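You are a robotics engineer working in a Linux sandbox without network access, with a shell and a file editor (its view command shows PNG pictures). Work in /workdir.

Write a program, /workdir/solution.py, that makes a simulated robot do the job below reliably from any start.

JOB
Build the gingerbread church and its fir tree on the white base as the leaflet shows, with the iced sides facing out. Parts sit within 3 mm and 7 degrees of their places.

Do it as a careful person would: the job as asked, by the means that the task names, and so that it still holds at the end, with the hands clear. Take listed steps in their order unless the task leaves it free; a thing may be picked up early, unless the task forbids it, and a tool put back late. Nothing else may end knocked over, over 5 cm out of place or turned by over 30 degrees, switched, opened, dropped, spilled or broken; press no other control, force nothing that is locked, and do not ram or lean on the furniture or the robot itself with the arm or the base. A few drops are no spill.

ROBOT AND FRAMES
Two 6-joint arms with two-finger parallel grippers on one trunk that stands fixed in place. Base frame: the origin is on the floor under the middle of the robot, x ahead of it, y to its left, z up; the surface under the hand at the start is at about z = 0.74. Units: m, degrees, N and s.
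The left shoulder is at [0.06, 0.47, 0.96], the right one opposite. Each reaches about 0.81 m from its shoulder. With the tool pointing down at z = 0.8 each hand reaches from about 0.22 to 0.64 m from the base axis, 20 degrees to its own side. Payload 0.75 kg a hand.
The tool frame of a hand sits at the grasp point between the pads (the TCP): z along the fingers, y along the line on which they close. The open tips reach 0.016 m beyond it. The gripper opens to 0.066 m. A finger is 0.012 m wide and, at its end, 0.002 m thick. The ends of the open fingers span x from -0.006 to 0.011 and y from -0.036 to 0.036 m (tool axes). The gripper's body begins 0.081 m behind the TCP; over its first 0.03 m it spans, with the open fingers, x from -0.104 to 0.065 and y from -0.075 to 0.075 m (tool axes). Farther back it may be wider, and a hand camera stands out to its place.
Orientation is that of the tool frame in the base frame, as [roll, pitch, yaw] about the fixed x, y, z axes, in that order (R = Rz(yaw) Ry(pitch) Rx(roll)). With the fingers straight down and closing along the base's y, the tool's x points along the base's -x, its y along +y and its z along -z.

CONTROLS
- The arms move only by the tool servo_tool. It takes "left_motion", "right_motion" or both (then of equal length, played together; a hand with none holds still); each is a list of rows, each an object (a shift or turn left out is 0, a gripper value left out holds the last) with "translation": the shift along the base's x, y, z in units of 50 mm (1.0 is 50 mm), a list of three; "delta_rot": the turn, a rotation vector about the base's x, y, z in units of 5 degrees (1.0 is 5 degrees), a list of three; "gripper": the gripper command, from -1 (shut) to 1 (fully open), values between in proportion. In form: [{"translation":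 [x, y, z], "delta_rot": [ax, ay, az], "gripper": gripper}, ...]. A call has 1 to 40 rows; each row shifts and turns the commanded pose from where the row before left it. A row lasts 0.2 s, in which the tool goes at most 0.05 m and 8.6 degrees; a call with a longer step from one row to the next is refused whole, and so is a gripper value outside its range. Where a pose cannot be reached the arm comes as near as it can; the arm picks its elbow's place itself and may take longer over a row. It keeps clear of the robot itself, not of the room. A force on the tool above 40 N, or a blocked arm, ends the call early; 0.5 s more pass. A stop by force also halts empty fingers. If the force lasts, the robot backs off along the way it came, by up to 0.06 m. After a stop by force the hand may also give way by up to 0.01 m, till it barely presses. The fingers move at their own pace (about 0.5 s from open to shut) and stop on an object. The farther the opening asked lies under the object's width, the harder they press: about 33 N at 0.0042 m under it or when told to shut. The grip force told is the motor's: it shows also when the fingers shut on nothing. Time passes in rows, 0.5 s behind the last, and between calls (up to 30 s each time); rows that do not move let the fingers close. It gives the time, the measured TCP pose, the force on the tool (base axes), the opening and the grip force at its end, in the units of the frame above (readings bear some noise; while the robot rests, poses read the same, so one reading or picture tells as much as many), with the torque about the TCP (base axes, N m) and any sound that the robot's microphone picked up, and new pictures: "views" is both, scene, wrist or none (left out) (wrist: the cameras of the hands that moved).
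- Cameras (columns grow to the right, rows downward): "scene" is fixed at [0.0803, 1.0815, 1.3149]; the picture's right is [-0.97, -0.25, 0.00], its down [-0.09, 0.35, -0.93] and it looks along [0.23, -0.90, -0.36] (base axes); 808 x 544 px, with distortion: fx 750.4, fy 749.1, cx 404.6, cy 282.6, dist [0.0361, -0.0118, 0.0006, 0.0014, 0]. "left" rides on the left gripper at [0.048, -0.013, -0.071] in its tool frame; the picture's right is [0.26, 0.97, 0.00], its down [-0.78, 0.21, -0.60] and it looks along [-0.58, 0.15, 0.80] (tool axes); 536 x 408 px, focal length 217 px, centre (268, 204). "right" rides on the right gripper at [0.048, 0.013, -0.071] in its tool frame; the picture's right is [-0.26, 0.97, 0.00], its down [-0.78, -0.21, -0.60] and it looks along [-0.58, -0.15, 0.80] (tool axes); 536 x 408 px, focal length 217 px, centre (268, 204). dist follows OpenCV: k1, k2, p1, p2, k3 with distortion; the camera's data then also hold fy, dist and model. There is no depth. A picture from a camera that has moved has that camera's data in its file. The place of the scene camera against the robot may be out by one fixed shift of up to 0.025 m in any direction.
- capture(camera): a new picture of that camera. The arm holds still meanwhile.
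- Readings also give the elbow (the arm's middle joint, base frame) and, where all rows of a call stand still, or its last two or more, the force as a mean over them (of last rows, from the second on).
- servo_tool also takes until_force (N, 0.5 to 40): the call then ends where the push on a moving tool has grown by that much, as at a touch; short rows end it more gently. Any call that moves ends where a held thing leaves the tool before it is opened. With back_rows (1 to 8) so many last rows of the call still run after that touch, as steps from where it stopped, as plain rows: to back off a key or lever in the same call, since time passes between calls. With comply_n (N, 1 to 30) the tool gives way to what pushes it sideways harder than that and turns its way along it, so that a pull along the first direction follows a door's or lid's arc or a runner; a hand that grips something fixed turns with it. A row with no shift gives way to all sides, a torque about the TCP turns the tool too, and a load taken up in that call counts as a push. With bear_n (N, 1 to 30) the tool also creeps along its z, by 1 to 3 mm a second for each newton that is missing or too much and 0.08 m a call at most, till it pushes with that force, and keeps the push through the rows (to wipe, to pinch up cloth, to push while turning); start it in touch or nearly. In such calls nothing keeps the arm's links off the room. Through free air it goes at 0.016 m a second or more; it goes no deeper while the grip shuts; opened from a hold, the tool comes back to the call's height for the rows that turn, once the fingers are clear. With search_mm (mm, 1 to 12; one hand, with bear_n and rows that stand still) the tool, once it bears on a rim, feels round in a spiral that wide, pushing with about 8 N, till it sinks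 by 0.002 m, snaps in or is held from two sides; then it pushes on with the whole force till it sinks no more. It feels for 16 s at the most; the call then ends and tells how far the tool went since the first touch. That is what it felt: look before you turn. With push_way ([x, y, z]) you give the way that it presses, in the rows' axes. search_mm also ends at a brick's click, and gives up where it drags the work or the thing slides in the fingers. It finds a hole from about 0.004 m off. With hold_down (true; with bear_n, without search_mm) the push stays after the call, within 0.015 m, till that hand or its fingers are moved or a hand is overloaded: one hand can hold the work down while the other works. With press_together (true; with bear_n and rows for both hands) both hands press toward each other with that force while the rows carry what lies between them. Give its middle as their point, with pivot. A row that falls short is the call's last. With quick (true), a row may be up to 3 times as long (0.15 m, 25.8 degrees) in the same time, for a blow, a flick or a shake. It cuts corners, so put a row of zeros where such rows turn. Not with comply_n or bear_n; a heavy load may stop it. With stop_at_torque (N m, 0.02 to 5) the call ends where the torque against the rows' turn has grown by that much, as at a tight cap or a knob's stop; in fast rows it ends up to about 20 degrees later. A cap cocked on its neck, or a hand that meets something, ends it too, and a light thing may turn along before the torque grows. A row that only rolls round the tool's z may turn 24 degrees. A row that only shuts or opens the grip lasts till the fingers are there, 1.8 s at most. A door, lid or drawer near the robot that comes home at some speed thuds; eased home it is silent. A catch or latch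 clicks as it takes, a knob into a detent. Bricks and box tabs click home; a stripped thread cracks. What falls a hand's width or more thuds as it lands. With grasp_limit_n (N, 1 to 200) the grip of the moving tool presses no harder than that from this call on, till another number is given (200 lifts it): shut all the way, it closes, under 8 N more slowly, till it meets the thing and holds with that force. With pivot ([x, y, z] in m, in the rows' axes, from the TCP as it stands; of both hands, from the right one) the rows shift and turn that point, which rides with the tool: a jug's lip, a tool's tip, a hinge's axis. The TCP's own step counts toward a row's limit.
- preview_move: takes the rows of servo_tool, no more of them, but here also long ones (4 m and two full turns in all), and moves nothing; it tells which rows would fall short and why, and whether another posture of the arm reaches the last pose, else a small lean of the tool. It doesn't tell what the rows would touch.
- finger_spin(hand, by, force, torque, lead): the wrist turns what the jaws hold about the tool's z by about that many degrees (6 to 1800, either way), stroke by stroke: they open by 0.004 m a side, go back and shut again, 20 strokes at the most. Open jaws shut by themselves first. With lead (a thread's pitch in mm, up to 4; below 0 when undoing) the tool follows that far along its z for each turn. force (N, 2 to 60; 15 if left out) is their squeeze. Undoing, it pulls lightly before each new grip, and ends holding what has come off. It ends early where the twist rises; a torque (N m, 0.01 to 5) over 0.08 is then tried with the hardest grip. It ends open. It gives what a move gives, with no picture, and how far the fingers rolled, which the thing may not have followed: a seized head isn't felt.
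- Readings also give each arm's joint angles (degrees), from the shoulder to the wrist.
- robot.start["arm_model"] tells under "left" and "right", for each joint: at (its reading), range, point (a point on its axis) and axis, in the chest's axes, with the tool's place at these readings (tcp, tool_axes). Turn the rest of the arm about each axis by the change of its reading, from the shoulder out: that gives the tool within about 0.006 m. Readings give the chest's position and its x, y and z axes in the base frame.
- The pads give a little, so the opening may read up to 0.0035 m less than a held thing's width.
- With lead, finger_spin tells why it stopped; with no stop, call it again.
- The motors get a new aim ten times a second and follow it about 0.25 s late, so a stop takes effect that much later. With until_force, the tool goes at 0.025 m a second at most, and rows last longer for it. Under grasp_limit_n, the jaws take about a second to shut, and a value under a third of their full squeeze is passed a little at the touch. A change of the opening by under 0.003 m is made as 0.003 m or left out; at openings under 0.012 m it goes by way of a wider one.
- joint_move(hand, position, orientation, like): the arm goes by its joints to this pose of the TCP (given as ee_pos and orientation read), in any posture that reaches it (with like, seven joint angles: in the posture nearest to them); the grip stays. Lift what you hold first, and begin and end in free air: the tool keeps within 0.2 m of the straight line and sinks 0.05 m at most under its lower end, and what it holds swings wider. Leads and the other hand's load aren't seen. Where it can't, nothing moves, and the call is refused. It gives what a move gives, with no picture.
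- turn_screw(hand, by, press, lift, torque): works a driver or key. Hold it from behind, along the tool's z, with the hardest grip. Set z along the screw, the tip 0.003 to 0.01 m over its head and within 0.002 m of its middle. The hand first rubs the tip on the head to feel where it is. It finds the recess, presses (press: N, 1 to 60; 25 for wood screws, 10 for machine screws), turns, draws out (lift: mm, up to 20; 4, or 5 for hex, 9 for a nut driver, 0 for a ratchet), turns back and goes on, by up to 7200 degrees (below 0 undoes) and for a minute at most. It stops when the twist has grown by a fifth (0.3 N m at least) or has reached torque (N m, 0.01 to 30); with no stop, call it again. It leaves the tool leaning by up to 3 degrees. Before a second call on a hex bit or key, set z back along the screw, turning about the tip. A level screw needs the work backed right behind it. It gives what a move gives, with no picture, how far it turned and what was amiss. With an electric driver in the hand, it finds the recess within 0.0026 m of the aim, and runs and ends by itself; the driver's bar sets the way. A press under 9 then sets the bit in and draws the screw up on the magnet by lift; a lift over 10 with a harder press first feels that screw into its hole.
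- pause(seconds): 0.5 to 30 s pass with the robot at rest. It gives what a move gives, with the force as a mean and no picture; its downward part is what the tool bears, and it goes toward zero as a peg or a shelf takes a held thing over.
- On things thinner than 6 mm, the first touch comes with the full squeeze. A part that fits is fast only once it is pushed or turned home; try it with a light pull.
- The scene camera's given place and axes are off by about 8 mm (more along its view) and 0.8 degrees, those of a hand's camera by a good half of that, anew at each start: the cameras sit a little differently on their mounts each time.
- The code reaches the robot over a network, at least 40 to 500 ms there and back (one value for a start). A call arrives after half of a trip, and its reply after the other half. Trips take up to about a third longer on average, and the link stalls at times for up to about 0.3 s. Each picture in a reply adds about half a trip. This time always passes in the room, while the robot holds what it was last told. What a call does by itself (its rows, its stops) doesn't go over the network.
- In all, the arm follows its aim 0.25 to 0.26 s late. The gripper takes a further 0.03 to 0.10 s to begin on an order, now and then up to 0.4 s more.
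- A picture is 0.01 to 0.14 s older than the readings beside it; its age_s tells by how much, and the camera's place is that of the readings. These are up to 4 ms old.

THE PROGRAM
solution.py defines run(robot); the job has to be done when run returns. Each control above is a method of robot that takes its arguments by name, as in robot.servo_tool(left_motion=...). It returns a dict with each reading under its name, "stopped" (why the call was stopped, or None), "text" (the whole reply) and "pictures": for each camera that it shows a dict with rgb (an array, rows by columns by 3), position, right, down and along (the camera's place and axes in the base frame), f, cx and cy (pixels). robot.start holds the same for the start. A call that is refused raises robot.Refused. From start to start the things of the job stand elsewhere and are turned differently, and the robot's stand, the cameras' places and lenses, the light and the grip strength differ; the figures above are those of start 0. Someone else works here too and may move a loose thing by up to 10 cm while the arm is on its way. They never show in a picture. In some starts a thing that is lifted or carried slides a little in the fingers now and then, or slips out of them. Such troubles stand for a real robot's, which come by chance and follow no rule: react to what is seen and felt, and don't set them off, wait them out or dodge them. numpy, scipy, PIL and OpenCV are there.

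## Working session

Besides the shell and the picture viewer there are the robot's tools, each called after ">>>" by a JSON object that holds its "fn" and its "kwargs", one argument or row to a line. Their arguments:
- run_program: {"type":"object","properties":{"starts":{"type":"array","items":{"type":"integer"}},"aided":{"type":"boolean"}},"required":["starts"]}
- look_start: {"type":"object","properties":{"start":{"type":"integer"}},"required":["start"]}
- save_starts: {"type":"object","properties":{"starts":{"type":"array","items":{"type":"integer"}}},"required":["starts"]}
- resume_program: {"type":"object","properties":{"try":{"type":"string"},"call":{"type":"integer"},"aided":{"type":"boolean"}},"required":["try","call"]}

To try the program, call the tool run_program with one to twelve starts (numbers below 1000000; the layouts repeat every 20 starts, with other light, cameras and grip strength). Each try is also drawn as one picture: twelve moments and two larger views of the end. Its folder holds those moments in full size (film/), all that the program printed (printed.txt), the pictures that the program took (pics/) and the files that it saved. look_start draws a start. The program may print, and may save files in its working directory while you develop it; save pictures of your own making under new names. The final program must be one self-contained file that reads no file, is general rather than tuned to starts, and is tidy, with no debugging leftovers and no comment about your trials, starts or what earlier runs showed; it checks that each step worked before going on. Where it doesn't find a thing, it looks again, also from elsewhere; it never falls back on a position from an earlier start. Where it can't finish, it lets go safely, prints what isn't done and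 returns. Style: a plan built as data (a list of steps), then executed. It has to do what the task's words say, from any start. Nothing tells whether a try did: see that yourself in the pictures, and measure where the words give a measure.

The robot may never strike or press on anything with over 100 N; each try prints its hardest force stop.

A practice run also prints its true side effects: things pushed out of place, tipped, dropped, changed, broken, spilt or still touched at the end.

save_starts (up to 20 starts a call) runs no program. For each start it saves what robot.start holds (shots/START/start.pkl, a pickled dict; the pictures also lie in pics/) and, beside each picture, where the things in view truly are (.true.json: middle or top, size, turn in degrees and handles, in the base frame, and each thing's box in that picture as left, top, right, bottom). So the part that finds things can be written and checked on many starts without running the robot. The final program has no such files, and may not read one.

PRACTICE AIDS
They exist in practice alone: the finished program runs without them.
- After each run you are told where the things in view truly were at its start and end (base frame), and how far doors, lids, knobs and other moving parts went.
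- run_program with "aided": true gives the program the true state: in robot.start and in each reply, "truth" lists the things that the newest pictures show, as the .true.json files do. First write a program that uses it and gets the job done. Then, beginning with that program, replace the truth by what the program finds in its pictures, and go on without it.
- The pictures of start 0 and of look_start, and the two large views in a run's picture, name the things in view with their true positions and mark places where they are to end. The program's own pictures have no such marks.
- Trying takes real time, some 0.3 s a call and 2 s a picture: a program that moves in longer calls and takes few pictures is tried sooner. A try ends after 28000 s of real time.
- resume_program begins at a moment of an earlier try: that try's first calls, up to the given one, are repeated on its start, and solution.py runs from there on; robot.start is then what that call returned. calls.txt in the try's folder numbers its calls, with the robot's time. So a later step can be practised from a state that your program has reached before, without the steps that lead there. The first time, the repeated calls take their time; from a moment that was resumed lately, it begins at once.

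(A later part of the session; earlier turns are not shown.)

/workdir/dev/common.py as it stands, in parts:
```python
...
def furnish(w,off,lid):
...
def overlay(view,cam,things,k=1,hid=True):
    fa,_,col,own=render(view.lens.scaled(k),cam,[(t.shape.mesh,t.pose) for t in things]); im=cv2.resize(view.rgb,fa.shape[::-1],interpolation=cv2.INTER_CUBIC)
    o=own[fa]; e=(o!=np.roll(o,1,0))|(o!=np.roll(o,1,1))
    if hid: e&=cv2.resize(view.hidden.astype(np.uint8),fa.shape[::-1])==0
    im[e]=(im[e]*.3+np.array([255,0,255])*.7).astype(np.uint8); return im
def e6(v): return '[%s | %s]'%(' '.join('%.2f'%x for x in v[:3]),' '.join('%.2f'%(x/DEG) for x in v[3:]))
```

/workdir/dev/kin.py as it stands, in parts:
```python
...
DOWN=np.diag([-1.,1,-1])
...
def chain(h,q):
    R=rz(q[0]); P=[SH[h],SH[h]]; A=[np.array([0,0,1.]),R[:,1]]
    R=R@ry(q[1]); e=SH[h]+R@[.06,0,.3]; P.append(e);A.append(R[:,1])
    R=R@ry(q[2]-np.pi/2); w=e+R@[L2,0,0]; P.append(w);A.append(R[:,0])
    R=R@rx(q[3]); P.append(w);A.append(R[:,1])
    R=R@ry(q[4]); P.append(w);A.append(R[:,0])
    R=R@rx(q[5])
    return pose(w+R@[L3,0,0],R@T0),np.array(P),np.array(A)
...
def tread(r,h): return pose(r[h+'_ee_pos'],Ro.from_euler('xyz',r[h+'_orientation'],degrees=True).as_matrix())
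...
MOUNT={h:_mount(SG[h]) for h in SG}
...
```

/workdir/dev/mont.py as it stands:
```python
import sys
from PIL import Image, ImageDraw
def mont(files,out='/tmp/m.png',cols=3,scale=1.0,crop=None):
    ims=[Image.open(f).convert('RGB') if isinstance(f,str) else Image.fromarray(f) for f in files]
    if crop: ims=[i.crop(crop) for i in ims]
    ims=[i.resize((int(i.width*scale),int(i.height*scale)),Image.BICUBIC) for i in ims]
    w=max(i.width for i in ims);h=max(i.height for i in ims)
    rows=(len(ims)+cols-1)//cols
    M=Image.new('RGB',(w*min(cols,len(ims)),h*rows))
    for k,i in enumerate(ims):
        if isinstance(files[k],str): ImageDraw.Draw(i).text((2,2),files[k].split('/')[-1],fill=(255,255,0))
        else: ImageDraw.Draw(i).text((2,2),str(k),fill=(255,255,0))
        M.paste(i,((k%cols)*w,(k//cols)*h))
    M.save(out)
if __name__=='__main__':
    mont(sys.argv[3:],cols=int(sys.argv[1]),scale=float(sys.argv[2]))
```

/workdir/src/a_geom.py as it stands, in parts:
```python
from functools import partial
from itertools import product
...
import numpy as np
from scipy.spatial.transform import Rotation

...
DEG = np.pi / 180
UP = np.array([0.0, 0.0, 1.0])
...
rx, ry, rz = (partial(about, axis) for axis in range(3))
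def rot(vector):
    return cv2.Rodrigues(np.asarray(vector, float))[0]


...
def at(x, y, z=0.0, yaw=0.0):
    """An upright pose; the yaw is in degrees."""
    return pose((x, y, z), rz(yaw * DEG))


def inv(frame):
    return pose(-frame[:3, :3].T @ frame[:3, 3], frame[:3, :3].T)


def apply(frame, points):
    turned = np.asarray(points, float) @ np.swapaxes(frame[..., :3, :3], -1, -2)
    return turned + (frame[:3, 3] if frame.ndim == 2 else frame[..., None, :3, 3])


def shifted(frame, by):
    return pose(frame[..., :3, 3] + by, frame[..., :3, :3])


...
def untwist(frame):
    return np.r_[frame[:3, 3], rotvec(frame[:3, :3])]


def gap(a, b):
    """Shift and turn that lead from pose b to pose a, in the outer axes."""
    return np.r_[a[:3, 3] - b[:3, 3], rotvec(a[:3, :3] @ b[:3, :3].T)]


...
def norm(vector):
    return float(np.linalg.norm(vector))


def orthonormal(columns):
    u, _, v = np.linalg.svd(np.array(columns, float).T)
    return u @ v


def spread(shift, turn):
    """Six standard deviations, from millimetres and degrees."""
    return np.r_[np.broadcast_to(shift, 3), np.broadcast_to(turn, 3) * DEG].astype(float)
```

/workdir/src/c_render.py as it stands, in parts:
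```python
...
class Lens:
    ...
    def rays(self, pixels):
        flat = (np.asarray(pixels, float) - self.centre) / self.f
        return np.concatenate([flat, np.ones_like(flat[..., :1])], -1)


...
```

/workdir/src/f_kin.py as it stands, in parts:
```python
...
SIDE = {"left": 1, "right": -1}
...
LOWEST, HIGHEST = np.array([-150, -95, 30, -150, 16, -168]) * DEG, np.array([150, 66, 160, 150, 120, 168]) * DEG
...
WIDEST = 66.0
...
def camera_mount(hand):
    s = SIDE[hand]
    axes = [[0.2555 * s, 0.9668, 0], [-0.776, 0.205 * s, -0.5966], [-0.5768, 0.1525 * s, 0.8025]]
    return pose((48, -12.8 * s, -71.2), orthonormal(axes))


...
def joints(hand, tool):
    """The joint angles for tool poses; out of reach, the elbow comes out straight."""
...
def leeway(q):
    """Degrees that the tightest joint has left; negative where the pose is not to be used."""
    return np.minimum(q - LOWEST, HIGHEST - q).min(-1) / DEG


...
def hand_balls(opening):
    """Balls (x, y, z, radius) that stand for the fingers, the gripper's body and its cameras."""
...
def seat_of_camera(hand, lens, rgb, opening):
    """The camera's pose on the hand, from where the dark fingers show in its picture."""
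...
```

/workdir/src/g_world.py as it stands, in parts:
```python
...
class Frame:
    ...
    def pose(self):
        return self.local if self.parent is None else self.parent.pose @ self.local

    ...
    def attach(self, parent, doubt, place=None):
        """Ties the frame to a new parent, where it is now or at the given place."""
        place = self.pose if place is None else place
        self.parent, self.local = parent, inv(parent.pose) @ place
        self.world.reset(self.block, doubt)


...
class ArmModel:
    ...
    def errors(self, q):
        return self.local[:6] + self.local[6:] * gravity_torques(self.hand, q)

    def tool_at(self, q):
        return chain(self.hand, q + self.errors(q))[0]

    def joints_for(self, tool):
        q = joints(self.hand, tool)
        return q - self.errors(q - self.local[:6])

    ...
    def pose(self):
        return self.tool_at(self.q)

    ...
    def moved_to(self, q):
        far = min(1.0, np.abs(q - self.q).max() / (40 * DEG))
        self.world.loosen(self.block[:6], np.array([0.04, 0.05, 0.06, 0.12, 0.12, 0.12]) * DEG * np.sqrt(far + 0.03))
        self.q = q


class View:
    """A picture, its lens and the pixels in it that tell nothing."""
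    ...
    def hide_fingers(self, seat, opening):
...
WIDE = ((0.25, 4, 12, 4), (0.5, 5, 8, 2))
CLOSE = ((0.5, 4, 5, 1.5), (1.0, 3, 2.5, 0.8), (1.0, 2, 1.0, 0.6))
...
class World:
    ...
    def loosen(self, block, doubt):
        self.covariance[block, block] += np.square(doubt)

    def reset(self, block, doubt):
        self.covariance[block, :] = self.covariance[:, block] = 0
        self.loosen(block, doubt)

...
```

```bash
cd /workdir && cat > src/h_arm.py <<'E'
from g_world import *  # DEV

# ---------------------------------------------------------------- driving an arm

STICTION = np.array([0.15, 0.7, 0.3, 0.3, 0.2, 0.15]) * DEG  # how far each joint's aim has to lead it


class Trouble(Exception):
    """A step did not come out as it should."""


def between(path, shift=30.0, turn=6.0):
    """Joint angles along a path, in steps of at most so many millimetres and degrees."""
    out = []
    for a, b in zip(path, path[1:]):
        tools = chain("left", np.linspace(a, b, 7))[0]
        far = np.linalg.norm(np.diff(tools[:, :3], axis=0), axis=1).sum(0)
        count = int(max(far[3] / shift, norm(far[:3]) / np.sqrt(2) / (turn * DEG))) + 1
        out += list(np.linspace(a, b, count + 1)[1:])
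    return np.array(out).reshape(-1, 6)


class Arm(ArmModel):
    def __init__(self, robot, world, hand):
        super().__init__(world, hand)
        self.robot, self.held, self.view = robot, None, None
        self.read(robot.start)
        self.wanted, self.lead = self.q, np.zeros(6)

    def read(self, reply):
        self.reply = reply
        if self.hand in reply["pictures"]:
            self.view = View(reply["pictures"][self.hand])
            told = self.view.told @ inv(camera_mount(self.hand))
        else:
            turn = Rotation.from_euler("xyz", reply[self.hand + "_orientation"], degrees=True)
            told = pose(np.array(reply[self.hand + "_ee_pos"]) * 1000, turn.as_matrix())
        self.moved_to(joints(self.hand, told))
        self.opening = reply[self.hand + "_grip_width"] * 1000
        self.force = np.array(reply.get(self.hand + "_mean force", reply[self.hand + "_wrist_force"]))

    def rows(self, path, pace):
        """Rows along a path of joint angles, with each aim ahead of its joint by the stiction."""
        rows, last = [], chain(self.hand, self.wanted + self.lead)[0]
        for q in between([self.wanted, *path], 32 * pace, 7 * pace):
            self.lead = np.clip(self.lead + 6 * (q - self.wanted), -STICTION, STICTION)
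            self.wanted, aim = q, chain(self.hand, q + self.lead)[0]
            step, last = gap(aim, last), aim
            count = int(max(norm(step[:3]) / 49, norm(step[3:]) / (8.4 * DEG))) + 1
            rows += [{"translation": (step[:3] / 50 / count).tolist(),
                      "delta_rot": (step[3:] / DEG / 5 / count).tolist()} for _ in range(count)]
        return rows

    def move(self, path=(), opening=None, look=False, pace=1.0, rest=0, touching=False, **options):
        """Follows a path of joint angles and tells whether it ran to its end."""
        rows = self.rows(path, pace) + [{} for _ in range(rest if len(path) else max(rest, 1))]
        if opening is not None:
            rows[0]["gripper"] = float(np.clip(2 * opening / WIDEST - 1, -1, 1))
        for first in range(0, len(rows), 40):
            views = "wrist" if look and first + 40 >= len(rows) else "none"
            self.read(self.robot.servo_tool(**{self.hand + "_motion": rows[first:first + 40]}, views=views, **options))
            if self.reply["stopped"] or "commanded pose" in self.reply["text"]:
                self.wanted, self.lead = self.q, np.zeros(6)
                if look:
                    self.move(look=True)
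                return False
        if not touching:
            self.wanted = self.q
        if look:
            self.study()
        return True

    def study(self, passes=CLOSE):
        """Fits the model to the newest picture of this hand's camera."""
        self.view.hide_fingers(self.camera.local, self.opening)
        self.world.fit(self.view, self.camera, passes)

    def straight(self, *tools):
        """Joint angles that lead the tool straight through these poses."""
        path, last = [], self.tool_at(self.wanted)
        for tool in tools:
            step = gap(tool, last)
            count = int(max(norm(step[:3]) / 20, norm(step[3:]) / (6 * DEG))) + 1
            path += [pose(last[:3, 3] + step[:3] * k / count, rot(step[3:] * k / count) @ last[:3, :3])
                     for k in range(1, count + 1)]
            last = tool
        path = self.joints_for(np.array(path))
        if leeway(path).min() < -9 or np.abs(np.diff([self.wanted, *path], axis=0)).max() > 60 * DEG:
            raise Trouble(f"the {self.hand} hand cannot reach there")
        return path

    def settle(self, tool, within=0.7, tries=3):
        """Nudges the tool until its readings put it at the pose."""
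        for _ in range(tries):
            off = gap(tool, self.pose)
            if norm(off[:3]) < within and norm(off[3:]) < within * DEG:
                return
            self.move(self.straight(tool))
E
cat > src/i_plan.py <<'E'
from h_arm import *  # DEV

# ---------------------------------------------------------------- finding free ways and good grips

ROOM = 22.0  # kept around everything on the way
STAND_OFF = 40.0  # from here the open hand goes straight to its grip


def box_balls(shape, frame):
    """Small balls along the edges of a shape's boxes."""
    points = []
    for middle, half in shape.boxes:
        grid = np.array(list(product(*[np.linspace(-1, 1, int(h / 9) + 2) if h > 5 else [0.0] for h in half])))
        points.append(middle + grid[np.abs(grid).max(1) == 1] * (half - 3))
    points = apply(frame, np.vstack(points))
    return np.c_[points, np.full(len(points), 4.5)]


def arm_balls(arm, q, balls):
    """Middles and radii of the given balls of the hand and of balls along the forearm."""
    tool, points, _ = chain(arm.hand, q + arm.errors(q))
    forearm = points[:, 2:3] + np.linspace(0, 1, 7)[:, None] * (points[:, 3:4] - points[:, 2:3])
    return np.concatenate([apply(tool, balls[:, :3]), forearm], 1), np.r_[balls[:, 3], np.full(7, 38.0)]


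class Obstacles:
    """The things as boxes, a slope for the leaflet that leans behind them, and the other arm."""

    def __init__(self, arm, without=()):
        self.arm = arm
        self.boxes = [(thing.pose @ pose(middle), half) for thing in arm.world.things
                      if thing is not arm.held and thing not in without for middle, half in thing.shape.boxes]
        back = max(frame[0, 3] + np.abs(frame[0, :3]) @ half for frame, half in self.boxes[1:])
        slope = pose((back + 30, 0, arm.world.things[0].pose[2, 3]), ry(-50 * DEG)) @ pose((200, 0, -100))
        self.boxes.append((slope, np.array([200, 1000, 100])))
        middles, radii = arm_balls(arm.other, arm.other.q[None], hand_balls(arm.other.opening))
        self.other = middles[0], radii

    def gaps(self, q, balls):
        """For each set of joint angles, how far the arm is from the nearest obstacle (up to 40 mm)."""
        middles, radii = arm_balls(self.arm, q, balls)
        least = np.full(len(q), 40.0)
        low, high = (middles - radii[:, None]).min(1) - 40, (middles + radii[:, None]).max(1) + 40
        for frame, half in self.boxes:
            reach = np.abs(frame[:3, :3]) @ half
            near = ((frame[:3, 3] + reach > low) & (frame[:3, 3] - reach < high)).all(1)
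            if near.any():
                out = np.abs(apply(inv(frame), middles[near])) - half
                apart = np.linalg.norm(np.maximum(out, 0), axis=-1) + np.minimum(out.max(-1), 0)
                least[near] = np.minimum(least[near], (apart - radii).min(1))
        others, sizes = self.other
        for k in np.nonzero(((others.max(0) + 40 > low) & (others.min(0) - 40 < high)).all(1))[0]:
            least[k] = min(least[k], (cdist(middles[k], others) - radii[:, None] - sizes).min() - 10)
        return least


def route(arm, goal, opening=None):
    """A path of joint angles to the goal that keeps the arm and its load clear of everything."""
    balls = hand_balls(arm.opening if opening is None else opening)
    if arm.held:
        balls = np.vstack([balls, box_balls(arm.held.shape, arm.held.local)])
    obstacles, chance = Obstacles(arm), np.random.default_rng(0)
    end_gaps = obstacles.gaps(np.array([arm.wanted, goal]), balls) - 1.5
    rise_and_fold = np.array([[0, -1, 0, 0, 1, 0], [0, -1, 1.6, 0, -0.6, 0]]) * DEG
    paths = [[arm.wanted, goal]]
    for size in np.linspace(3, 45, 500):
        shares = np.abs(chance.normal(0, 0.12, (2, 1))) * [[1], [-1]] + [[0], [1]]
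        vias = arm.wanted + shares * (goal - arm.wanted) + chance.uniform(0, size, (2, 2)) @ rise_and_fold
        vias = np.clip(vias + chance.normal(0, 0.12 * size * DEG, (2, 6)), LOWEST + 4 * DEG, HIGHEST - 4 * DEG)
        paths.append([arm.wanted, *vias, goal])
    best = (-np.inf, None)
    for path in paths:
        for shift, turn in ((60, 30), (12, 6)):
            q = between(path, shift, turn)
            tips = chain(arm.hand, np.vstack([arm.wanted, goal, q]))[0][:, :3, 3]
            needed = np.minimum(ROOM, (end_gaps + 0.25 * cdist(tips[2:], tips[:2])).min(1))
            spare = (obstacles.gaps(q, balls) - needed).min()
            if spare <= best[0]:
                break
        else:
            best = (spare, path[1:])
            if spare >= 0:
                break
    if best[0] < -8:
        raise Trouble(f"there is no free way for the {arm.hand} arm")
    return best[1]


def travel(arm, tool, opening=None, look=False):
    if not arm.move(route(arm, arm.joints_for(tool), opening), opening, look, rest=int(look)):
        raise Trouble(f"the {arm.hand} arm was stopped on its way")


def backed(tool, by=STAND_OFF):
    return tool @ pose((0, 0, -by))


def viewpoint(arm, point, towards, distance):
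    """A free tool pose whose camera sees the point, as nearly as it can from the given direction."""
    ray = Lens(217, 268, 204, 536, 408).rays((268, 90))
    ray, tools, costs = ray / norm(ray), [], []
    onto_ray = orthonormal([(1, 0, 0), np.cross(ray, (1, 0, 0)), ray]).T
    rolls = rz(np.arange(0, 360, 20) * DEG)
    for heading, steep, farther in product(range(0, 360, 20), range(5, 126, 15), (0, 40, 90, 160)):
        axes = rz(heading * DEG) @ ry(np.pi + steep * DEG)
        cameras = pose(point - axes[:, 2] * (distance + farther), axes @ rolls @ onto_ray)
        tools.append(cameras @ inv(arm.camera.local))
        costs.append(2 * norm(axes[:, 2] + towards / norm(towards)) + farther / 150 + 0.5 * tools[-1][:, 2, 2])
    tools, costs = np.vstack(tools), np.concatenate(costs)
    q = arm.joints_for(tools)
    costs += 0.1 * np.abs(q - arm.q).max(1)
    order = [k for k in np.argsort(costs) if leeway(q[k]) > 5]
    obstacles, balls = Obstacles(arm), hand_balls(WIDEST)
    for first in range(0, len(order), 60):
        some = np.array(order[first:first + 60])
        free = some[obstacles.gaps(q[some], balls) > 28]
        if len(free):
            return tools[free[0]]
    return None


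PAD = np.array([4.0, 0.0, 10.0])  # the middle of the fingers' hold, in the tool's frame
Grip = namedtuple("Grip", "tool width opening cost")


def grips_at(spots, yaws, tilts, width, opening):
    """Grips on spots (x, y, z, cost) of a part, closing along its y turned by a yaw, leaning sideways."""
    return [Grip(pose(spot[:3], rz(yaw * DEG) @ ry(tilt * DEG) @ DOWN) @ pose(-PAD), width, opening,
                 spot[3] + (tilt / 40) ** 2) for spot, yaw, tilt in product(spots, yaws, tilts)]


def plate_grips(*spots):
    spots = {(x * sign, 0, z, cost) for x, z, cost in spots for sign in (-1, 1)}
    return grips_at(sorted(spots), (0, 180), range(-80, 81, 10), 8.0, 26.0)


GRIPS = {
    GABLE: plate_grips((0, 78, 0), (20, 68, 0.5)),
    LONG_WALL: plate_grips((0, 52, 0), (20, 52, 0.5)),
    NARROW_WALL: plate_grips((0, 108, 0)),
    WIDE_WALL: plate_grips((0, 108, 0), (0, 116, 0.5)),
    TREE_FOOT: plate_grips((0, 26, 0)),
    SPIRE_FOOT: plate_grips((0, 23, 0)),
    TREE_TOP: plate_grips((0, 55, 0)),
    SPIRE_TOP: plate_grips((0, 64, 0)),
    ROOF: grips_at([(0, 0, 17.5, 0)], range(0, 360, 15), range(-50, 51, 10), 20.0, 44.0),
    STICK: grips_at([(x, 0, 3, abs(x) / 40) for x in (-20, 0, 20)], (0, 180), range(-50, 51, 10), 10.0, 28.0),
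    LID: grips_at([(0, 0, 12, 0)], (90, 270), range(-60, 61, 10), 58.0, WIDEST),
}


def strain(arm, part, tools, opening):
    """How ill each row of tool poses suits the arm: infinite if out of reach or not free."""
    q = arm.joints_for(tools)
    spare = leeway(q).min(1)
    costs = np.full(len(q), np.inf)
    fit = (spare > 0) & (np.abs(np.diff(q, axis=1)).max((1, 2)) < 90 * DEG)
    if fit.any():
        gaps = Obstacles(arm, [part]).gaps(q[fit].reshape(-1, 6), hand_balls(opening)).reshape(fit.sum(), -1).min(1)
        costs[fit] = np.where(gaps > 0.5, 3 * np.exp(-spare[fit] / 8) + 3 * np.exp(-np.abs(gaps) / 4), np.inf)
    return costs
E
sed -i 's/^from functools import partial/from collections import namedtuple\nfrom functools import partial/; s/^from scipy.spatial.transform/from scipy.spatial.distance import cdist\nfrom scipy.spatial.transform/' src/a_geom.py
cat > solution.py <<'E'
import sys; sys.path.insert(0,'/workdir/dev')
from common import *
from i_plan import *
import traceback
def run(robot):
    tr=robot.start['truth']; get=lambda n:[t for t in tr if n in t['name']][0]
    off=np.array(get('spire top')['centre'])*1000-[425,245,804]; l=get('lid')
    w=World(); A={h:Arm(robot,w,h) for h in SIDE}; furnish(w,off,at(l['centre'][0]*1000,l['centre'][1]*1000,0,l['yaw']))
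    A['left'].other,A['right'].other=A['right'],A['left']
    out=open('out.txt','w',buffering=1); LOG=[]
    def log(a,tag,p=None):
        LOG.append(dict(tag=tag,hand=a.hand,view=a.view,cam=a.camera.pose,things=[(t.name,t.pose) for t in w.things],tools={h:b.pose for h,b in A.items()},truth=a.reply.get('truth')))
        cv2.imwrite('o%03d.png'%(len(LOG)-1),overlay(a.view,a.camera.pose,w.things)[...,::-1])
        print(len(LOG)-1,a.hand[0],tag,a.reply['time'],'w',a.opening,a.reply[a.hand+'_grip_force'],a.force,p and (p.name,p.edges,round(p.match,2),e6(gap(inv(A[hand].pose)@p.pose,inv(g.tool)))),file=out)
    import boot
    for h,a in A.items():
        a.camera.attach(a,spread(1,.4),a.pose@seat_of_camera(h,a.view.lens,a.view.rgb,66))
        for _ in range(3):
            P=w.covariance.copy(); w.reset(np.arange(36,w.size),np.full(w.size-36,1e-4)); a.study(((.125,4,25,8),)+WIDE); w.covariance=P
        a.study(); log(a,'start')
    park=lambda a:travel(a,pose((250,470*SIDE[a.hand],1040),DOWN),66)
    for a in A.values(): park(a)
    for sh,hand in ([(LONG_WALL,'right'),(LID,'right'),(GABLE,'right'),(ROOF,'right'),(STICK,'right')] if off[1]<20 else [(WIDE_WALL,'left'),(TREE_FOOT,'left'),(TREE_TOP,'left'),(SPIRE_FOOT,'left'),(SPIRE_TOP,'left')]):
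      try:
        a=A[hand]; b=a.other; p=[t for t in w.things if t.shape is sh][0]; G=GRIPS[sh]
        T=p.pose@np.array([g.tool for g in G]); c=strain(a,p,np.stack([backed(T),T,shifted(T,UP*30)],1),G[0].opening)+[g.cost for g in G]
        g=G[np.argmin(c+.1*np.abs(a.joints_for(T)[:,5]))]
        travel(a,backed(p.pose@g.tool),g.opening,True); log(a,'above',p)
        a.move(a.straight(p.pose@g.tool),pace=.5); a.settle(p.pose@g.tool,1.2,2); a.move(look=True); log(a,'at',p)
        w.loosen(p.block,spread(.4,1.5)); a.move(opening=0,rest=3,look=True); log(a,'shut',p)
        home=p.pose; par=p.parent; p.attach(a,spread(.4,.7)); a.held=p
        a.move(a.straight(shifted(a.pose,UP*30)),pace=.3,look=True); log(a,'lift',p)
        show=pose((370,SIDE[hand]*60,960),home[:3,:3])
        if sh not in(LID,ROOF): show=show@at(0,0,0,SIDE[hand]*60)
        w.loosen(p.block,spread(.3,.5)); travel(a,show@inv(p.local),look=True); log(a,'show',p)
        for d in ([(0,-1,0),(SIDE[hand],-.6,-.1)] if sh not in(LID,ROOF) else [show[:3,:3].T@(-.3,1,-.4),show[:3,:3].T@(-1,.4,-.1)]):
            v=viewpoint(b,apply(p.pose,(0,0,15)),p.pose[:3,:3]@d,130)
            w.loosen(p.block,spread(.3,.5)); travel(b,v,66,True); log(b,'side',p)
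        park(b)
        travel(a,shifted(home,UP*35)@inv(p.local),look=True); log(a,'back',p)
        for z in (20,15):
            a.move(a.straight(shifted(home,UP*z)@inv(p.local)),pace=.3,look=True); log(a,'z%d %s'%(z,e6(untwist(inv(home)@p.pose))),p)
        w.loosen(p.block,spread(.5,1.5)); a.move(a.straight(shifted(home,UP*4)@inv(p.local)),pace=.1,look=True); log(a,'in %s'%e6(untwist(inv(home)@p.pose)),p)
        a.move(opening=g.opening); a.held=None; p.attach(par,spread(1,2),home)
        a.move(a.straight(backed(a.pose)),look=True); log(a,'off',p)
      except Trouble:
        traceback.print_exc(file=out); break
    pickle.dump(LOG,open('log.pkl','wb'))
E
cat > dev/fake.py <<'E'
from common import *
from i_plan import *
import kin
class Fake:
    """ideal robot without pictures' content: smoke tests only"""
    def __init__(s,start):
        s.start=pickle.load(open(f'/workdir/shots/{start}/start.pkl','rb')); s.start['truth']=[t for c in ['scene','right','left'] for t in json.load(open(f'/workdir/shots/{start}/pics/000_{c}.true.json'))['things']]
        s.T={h:kin.tread(s.start,h) for h in SIDE}; s.g={h:.066 for h in SIDE}; s.t=0; s.n=0
    def servo_tool(s,views='none',**k):
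        r=dict(s.start); r['pictures']={}; s.n+=1
        for h in SIDE:
            for row in k.get(h+'_motion',[]):
                s.T[h]=pose(s.T[h][:3,3]+np.array(row.get('translation',[0,0,0]))*.05,rot(np.array(row.get('delta_rot',[0,0,0.]))*5*DEG)@s.T[h][:3,:3]); s.t+=.2
                if 'gripper' in row: s.g[h]=max(.008,(row['gripper']+1)*.033)
            r[h+'_ee_pos']=s.T[h][:3,3]; r[h+'_orientation']=Rotation.from_matrix(s.T[h][:3,:3]).as_euler('xyz',degrees=True); r[h+'_grip_width']=s.g[h]
            if views=='wrist' and h+'_motion' in k:
                C=s.T[h]@kin.MOUNT[h]; r['pictures'][h]=dict(s.start['pictures'][h],position=C[:3,3],right=C[:3,0],down=C[:3,1],along=C[:3,2],rgb=np.full((408,536,3),120,np.uint8))
        s.t+=.7; r['time']=s.t; r['text']=''; r['stopped']=None
        return r
if __name__=='__main__':
    sys.path.insert(0,'/workdir'); import solution
    os.makedirs('/tmp/fk',exist_ok=True); os.chdir('/tmp/fk'); f=Fake(int(sys.argv[1])); t=time.time(); solution.run(f); print(f.n,f.t,time.time()-t)
E
cd dev; python3 fake.py 0; cut -c1-150 /tmp/fk/out.txt | tail -22;  python3 fake.py 16; cut -c1-150 /tmp/fk/out.txt | tail -8
```

```text
92 241.39999999999588 20.32871675491333
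40 r shut 161.1999999999996 w 8.0 0.2 [ 0.  -0.4 -0.2] ('roof', 3540, 0.0, '[-3.39 1.65 -1.44 | 0.04 -0.21 -0.31]')
41 r lift 162.69999999999953 w 8.0 0.2 [ 0.  -0.4 -0.2] ('roof', 3539, 0.0, '[-3.39 1.65 -1.44 | 0.04 -0.21 -0.31]')
42 r show 164.99999999999943 w 8.0 0.2 [ 0.  -0.4 -0.2] ('roof', 3244, 0.0, '[-3.39 1.65 -1.44 | 0.04 -0.21 -0.31]')
43 l side 171.69999999999908 w 66.0 0.1 [ 0.5 -0.3  0.6] ('roof', 88, 0.0, '[-3.39 1.65 -1.44 | 0.04 -0.21 -0.31]')
44 l side 181.89999999999856 w 66.0 0.1 [ 0.5 -0.3  0.6] ('roof', 163, 0.0, '[-3.39 1.65 -1.44 | 0.04 -0.21 -0.31]')
45 r back 189.89999999999816 w 8.0 0.2 [ 0.  -0.4 -0.2] ('roof', 3540, 0.0, '[-3.39 1.65 -1.44 | 0.04 -0.21 -0.31]')
46 r z20 [0.12 0.37 12.53 | -0.83 -0.38 -0.40] 191.3999999999981 w 8.0 0.2 [ 0.  -0.4 -0.2] ('roof', 3540, 0.0, '[-3.39 1.65 -1.44 | 0.04 -0.21 -0.31]
47 r z15 [-0.42 -0.19 22.59 | 0.83 0.38 0.42] 192.29999999999808 w 8.0 0.2 [ 0.  -0.4 -0.2] ('roof', 3540, 0.0, '[-3.39 1.65 -1.44 | 0.04 -0.21 -0.31]
48 r in [0.44 0.21 -3.58 | -0.82 -0.39 -0.42] 194.199999999998 w 8.0 0.2 [ 0.  -0.4 -0.2] ('roof', 3540, 0.0, '[-3.39 1.65 -1.44 | 0.04 -0.21 -0.31]')
49 r off 196.39999999999793 w 44.0 0.2 [ 0.  -0.4 -0.2] ('roof', 3035, 0.0, '[-0.12 3.56 44.95 | 0.20 0.00 -0.73]')
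50 r above 198.69999999999783 w 28.0 0.2 [ 0.  -0.4 -0.2] ('peppermint stick', 504, 0.0, '[-1.65 -1.38 35.56 | -0.43 -0.58 0.30]')
51 r at 202.8999999999977 w 28.0 0.2 [ 0.  -0.4 -0.2] ('peppermint stick', 910, 0.0, '[-0.53 -4.15 -6.58 | 1.15 -0.86 0.08]')
52 r shut 204.19999999999766 w 8.0 0.2 [ 0.  -0.4 -0.2] ('peppermint stick', 799, 0.0, '[-0.53 -4.15 -6.58 | 1.15 -0.86 0.08]')
53 r lift 205.6999999999976 w 8.0 0.2 [ 0.  -0.4 -0.2] ('peppermint stick', 814, 0.0, '[-0.53 -4.15 -6.58 | 1.15 -0.86 0.08]')
54 r show 209.19999999999743 w 8.0 0.2 [ 0.  -0.4 -0.2] ('peppermint stick', 888, 0.0, '[-0.53 -4.15 -6.58 | 1.15 -0.86 0.08]')
55 l side 214.69999999999715 w 66.0 0.1 [ 0.5 -0.3  0.6] ('peppermint stick', 426, 0.0, '[-0.53 -4.15 -6.58 | 1.15 -0.86 0.08]')
56 l side 225.2999999999966 w 66.0 0.1 [ 0.5 -0.3  0.6] ('peppermint stick', 188, 0.0, '[-0.53 -4.15 -6.58 | 1.15 -0.86 0.08]')
57 r back 235.0999999999961 w 8.0 0.2 [ 0.  -0.4 -0.2] ('peppermint stick', 814, 0.0, '[-0.53 -4.15 -6.58 | 1.15 -0.86 0.08]')
58 r z20 [-0.03 -2.31 14.56 | -0.86 -0.64 0.02] 236.59999999999604 w 8.0 0.2 [ 0.  -0.4 -0.2] ('peppermint stick', 800, 0.0, '[-0.53 -4.15 -6.58 | 1.1
59 r z15 [-0.26 2.51 20.51 | 0.94 0.68 -0.30] 237.49999999999602 w 8.0 0.2 [ 0.  -0.4 -0.2] ('peppermint stick', 801, 0.0, '[-0.53 -4.15 -6.58 | 1.15 
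60 r in [-1.43 -0.31 -0.98 | -0.67 -0.45 0.30] 239.39999999999594 w 8.0 0.2 [ 0.  -0.4 -0.2] ('peppermint stick', 804, 0.0, '[-0.53 -4.15 -6.58 | 1.15
61 r off 241.39999999999588 w 28.0 0.2 [ 0.  -0.4 -0.2] ('peppermint stick', 462, 0.0, '[1.67 -3.06 39.86 | 1.21 -0.53 0.10]')
91 221.69999999999678 23.44978404045105
54 l show 190.69999999999825 w 8.0 0.0 [-0.9  1.3 -0.3] ('spire top', 255, 0.0, '[-3.46 1.52 -2.02 | 0.06 -0.51 -0.12]')
55 r side 196.79999999999794 w 66.0 0.0 [-0.1 -1.3  0.5] ('spire top', 597, 0.0, '[-3.46 1.52 -2.02 | 0.06 -0.51 -0.12]')
56 r side 206.79999999999742 w 66.0 0.0 [-0.1 -1.3  0.5] ('spire top', 835, 0.0, '[-3.46 1.52 -2.02 | 0.06 -0.51 -0.12]')
57 l back 215.99999999999696 w 8.0 0.0 [-0.9  1.3 -0.3] ('spire top', 373, 0.0, '[-3.46 1.52 -2.02 | 0.06 -0.51 -0.12]')
58 l z20 [-1.06 -4.87 17.82 | -0.44 0.33 -0.02] 217.09999999999692 w 8.0 0.0 [-0.9  1.3 -0.3] ('spire top', 372, 0.0, '[-3.46 1.52 -2.02 | 0.06 -0.51 
59 l z15 [1.10 4.85 17.11 | 0.43 -0.34 0.01] 217.9999999999969 w 8.0 0.0 [-0.9  1.3 -0.3] ('spire top', 369, 0.0, '[-3.46 1.52 -2.02 | 0.06 -0.51 -0.1
60 l in [-1.13 -5.00 1.94 | -0.44 0.33 -0.01] 219.69999999999683 w 8.0 0.0 [-0.9  1.3 -0.3] ('spire top', 343, 0.0, '[-3.46 1.52 -2.02 | 0.06 -0.51 -0
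61 l off 221.69999999999678 w 26.0 0.0 [-0.9  1.3 -0.3] ('spire top', 405, 0.0, '[-0.01 1.09 51.30 | 0.59 0.42 0.10]')
```

>>> {"fn": "run_program", "kwargs": {
  "starts": [0,16],
  "aided": true
}}

```text
start 0: the program ran to its end; ended at 235 s after 89 calls; force stops 0; side effects: none; picture: runs/007_start0/film.png
truly, at the start (base frame, m): gingerbread gable wall middle [0.53, -0.27, 0.802], turned -90.0 degrees; gingerbread gable wall middle [0.53, -0.415, 0.802], turned -90.0 degrees; gingerbread long wall middle [0.44, -0.285, 0.785], turned -90.0 degrees; gingerbread long wall middle [0.44, -0.425, 0.785], turned -90.0 degrees; gingerbread narrow tower wall middle [0.53, 0.34, 0.813], turned -90.0 degrees; gingerbread narrow tower wall middle [0.53, 0.255, 0.813], turned -90.0 degrees; gingerbread wide tower wall middle [0.53, 0.165, 0.813], turned -90.0 degrees; gingerbread wide tower wall middle [0.425, 0.325, 0.813], turned -90.0 degrees; gingerbread spire foot middle [0.425, 0.17, 0.779], turned -90.0 degrees; gingerbread spire top middle [0.425, 0.245, 0.804], turned -90.0 degrees; gingerbread fir tree foot middle [0.315, 0.21, 0.777], turned -90.0 degrees; gingerbread fir tree top middle [0.315, 0.31, 0.787], turned -90.0 degrees; gingerbread roof middle [0.3, -0.15, 0.762], turned -90.0 degrees; gingerbread roof middle [0.3, 0.04, 0.762], turned -90.0 degrees; peppermint stick middle [0.295, -0.38, 0.763], turned -90.0 degrees; gingerbread tower lid middle [0.38, -0.345, 0.757], turned 160.0 degrees
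truly, at the end (base frame, m): gingerbread gable wall middle [0.53, -0.271, 0.802], turned -90.0 degrees; gingerbread long wall middle [0.44, -0.285, 0.785], turned -90.0 degrees; gingerbread long wall middle [0.44, -0.425, 0.785], turned -90.0 degrees; gingerbread narrow tower wall middle [0.53, 0.34, 0.813], turned -90.0 degrees; gingerbread narrow tower wall middle [0.53, 0.255, 0.813], turned -90.0 degrees; gingerbread wide tower wall middle [0.53, 0.165, 0.813], turned -90.0 degrees; gingerbread wide tower wall middle [0.425, 0.325, 0.813], turned -90.0 degrees; gingerbread spire foot middle [0.425, 0.17, 0.779], turned -90.0 degrees; gingerbread spire top middle [0.425, 0.245, 0.804], turned -90.0 degrees; gingerbread fir tree foot middle [0.315, 0.21, 0.777], turned -90.0 degrees; gingerbread fir tree top middle [0.315, 0.31, 0.787], turned -90.0 degrees; gingerbread roof middle [0.304, -0.151, 0.762], turned -89.0 degrees; gingerbread roof middle [0.3, 0.04, 0.762], turned -90.0 degrees; peppermint stick middle [0.296, -0.38, 0.763], turned -90.0 degrees; gingerbread tower lid middle [0.379, -0.345, 0.757], turned 161.0 degrees; teal work board middle [0.405, -0.05, 0.751], turned -90.0 degrees

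start 16: the program ran to its end; ended at 250 s after 88 calls; force stops 0; side effects: none; picture: runs/007_start16/film.png
truly, at the start (base frame, m): gingerbread gable wall middle [0.48, -0.22, 0.802], turned -90.0 degrees; gingerbread gable wall middle [0.48, -0.365, 0.802], turned -90.0 degrees; gingerbread long wall middle [0.39, -0.235, 0.785], turned -90.0 degrees; gingerbread long wall middle [0.39, -0.375, 0.785], turned -90.0 degrees; gingerbread narrow tower wall middle [0.48, 0.39, 0.813], turned -90.0 degrees; gingerbread narrow tower wall middle [0.48, 0.305, 0.813], turned -90.0 degrees; gingerbread wide tower wall middle [0.48, 0.215, 0.813], turned -90.0 degrees; gingerbread wide tower wall middle [0.375, 0.375, 0.813], turned -90.0 degrees; gingerbread spire foot middle [0.375, 0.22, 0.779], turned -90.0 degrees; gingerbread spire top middle [0.375, 0.295, 0.804], turned -90.0 degrees; gingerbread fir tree foot middle [0.265, 0.26, 0.777], turned -90.0 degrees; gingerbread fir tree top middle [0.265, 0.36, 0.787], turned -90.0 degrees; gingerbread roof middle [0.25, -0.1, 0.762], turned -90.0 degrees; gingerbread roof middle [0.25, 0.09, 0.762], turned -90.0 degrees; peppermint stick middle [0.245, -0.33, 0.763], turned -90.0 degrees; gingerbread tower lid middle [0.325, -0.259, 0.757], turned 37.0 degrees
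truly, at the end (base frame, m): gingerbread gable wall middle [0.48, -0.22, 0.802], turned -90.0 degrees; gingerbread gable wall middle [0.48, -0.365, 0.802], turned -90.0 degrees; gingerbread long wall middle [0.39, -0.235, 0.785], turned -90.0 degrees; gingerbread long wall middle [0.39, -0.375, 0.785], turned -90.0 degrees; gingerbread narrow tower wall middle [0.48, 0.39, 0.813], turned -90.0 degrees; gingerbread narrow tower wall middle [0.48, 0.305, 0.813], turned -90.0 degrees; gingerbread wide tower wall middle [0.48, 0.214, 0.813], turned -90.0 degrees; gingerbread wide tower wall middle [0.375, 0.375, 0.813], turned -90.0 degrees; gingerbread spire foot middle [0.375, 0.22, 0.779], turned -90.0 degrees; gingerbread spire top middle [0.377, 0.294, 0.805], turned -90.0 degrees; gingerbread fir tree foot middle [0.265, 0.26, 0.777], turned -90.0 degrees; gingerbread fir tree top middle [0.257, 0.36, 0.786], turned -90.0 degrees; gingerbread roof middle [0.25, -0.1, 0.762], turned -90.0 degrees; gingerbread roof middle [0.25, 0.09, 0.762], turned -90.0 degrees; peppermint stick middle [0.245, -0.33, 0.763], turned -90.0 degrees; gingerbread tower lid middle [0.325, -0.259, 0.757], turned 37.0 degrees
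```

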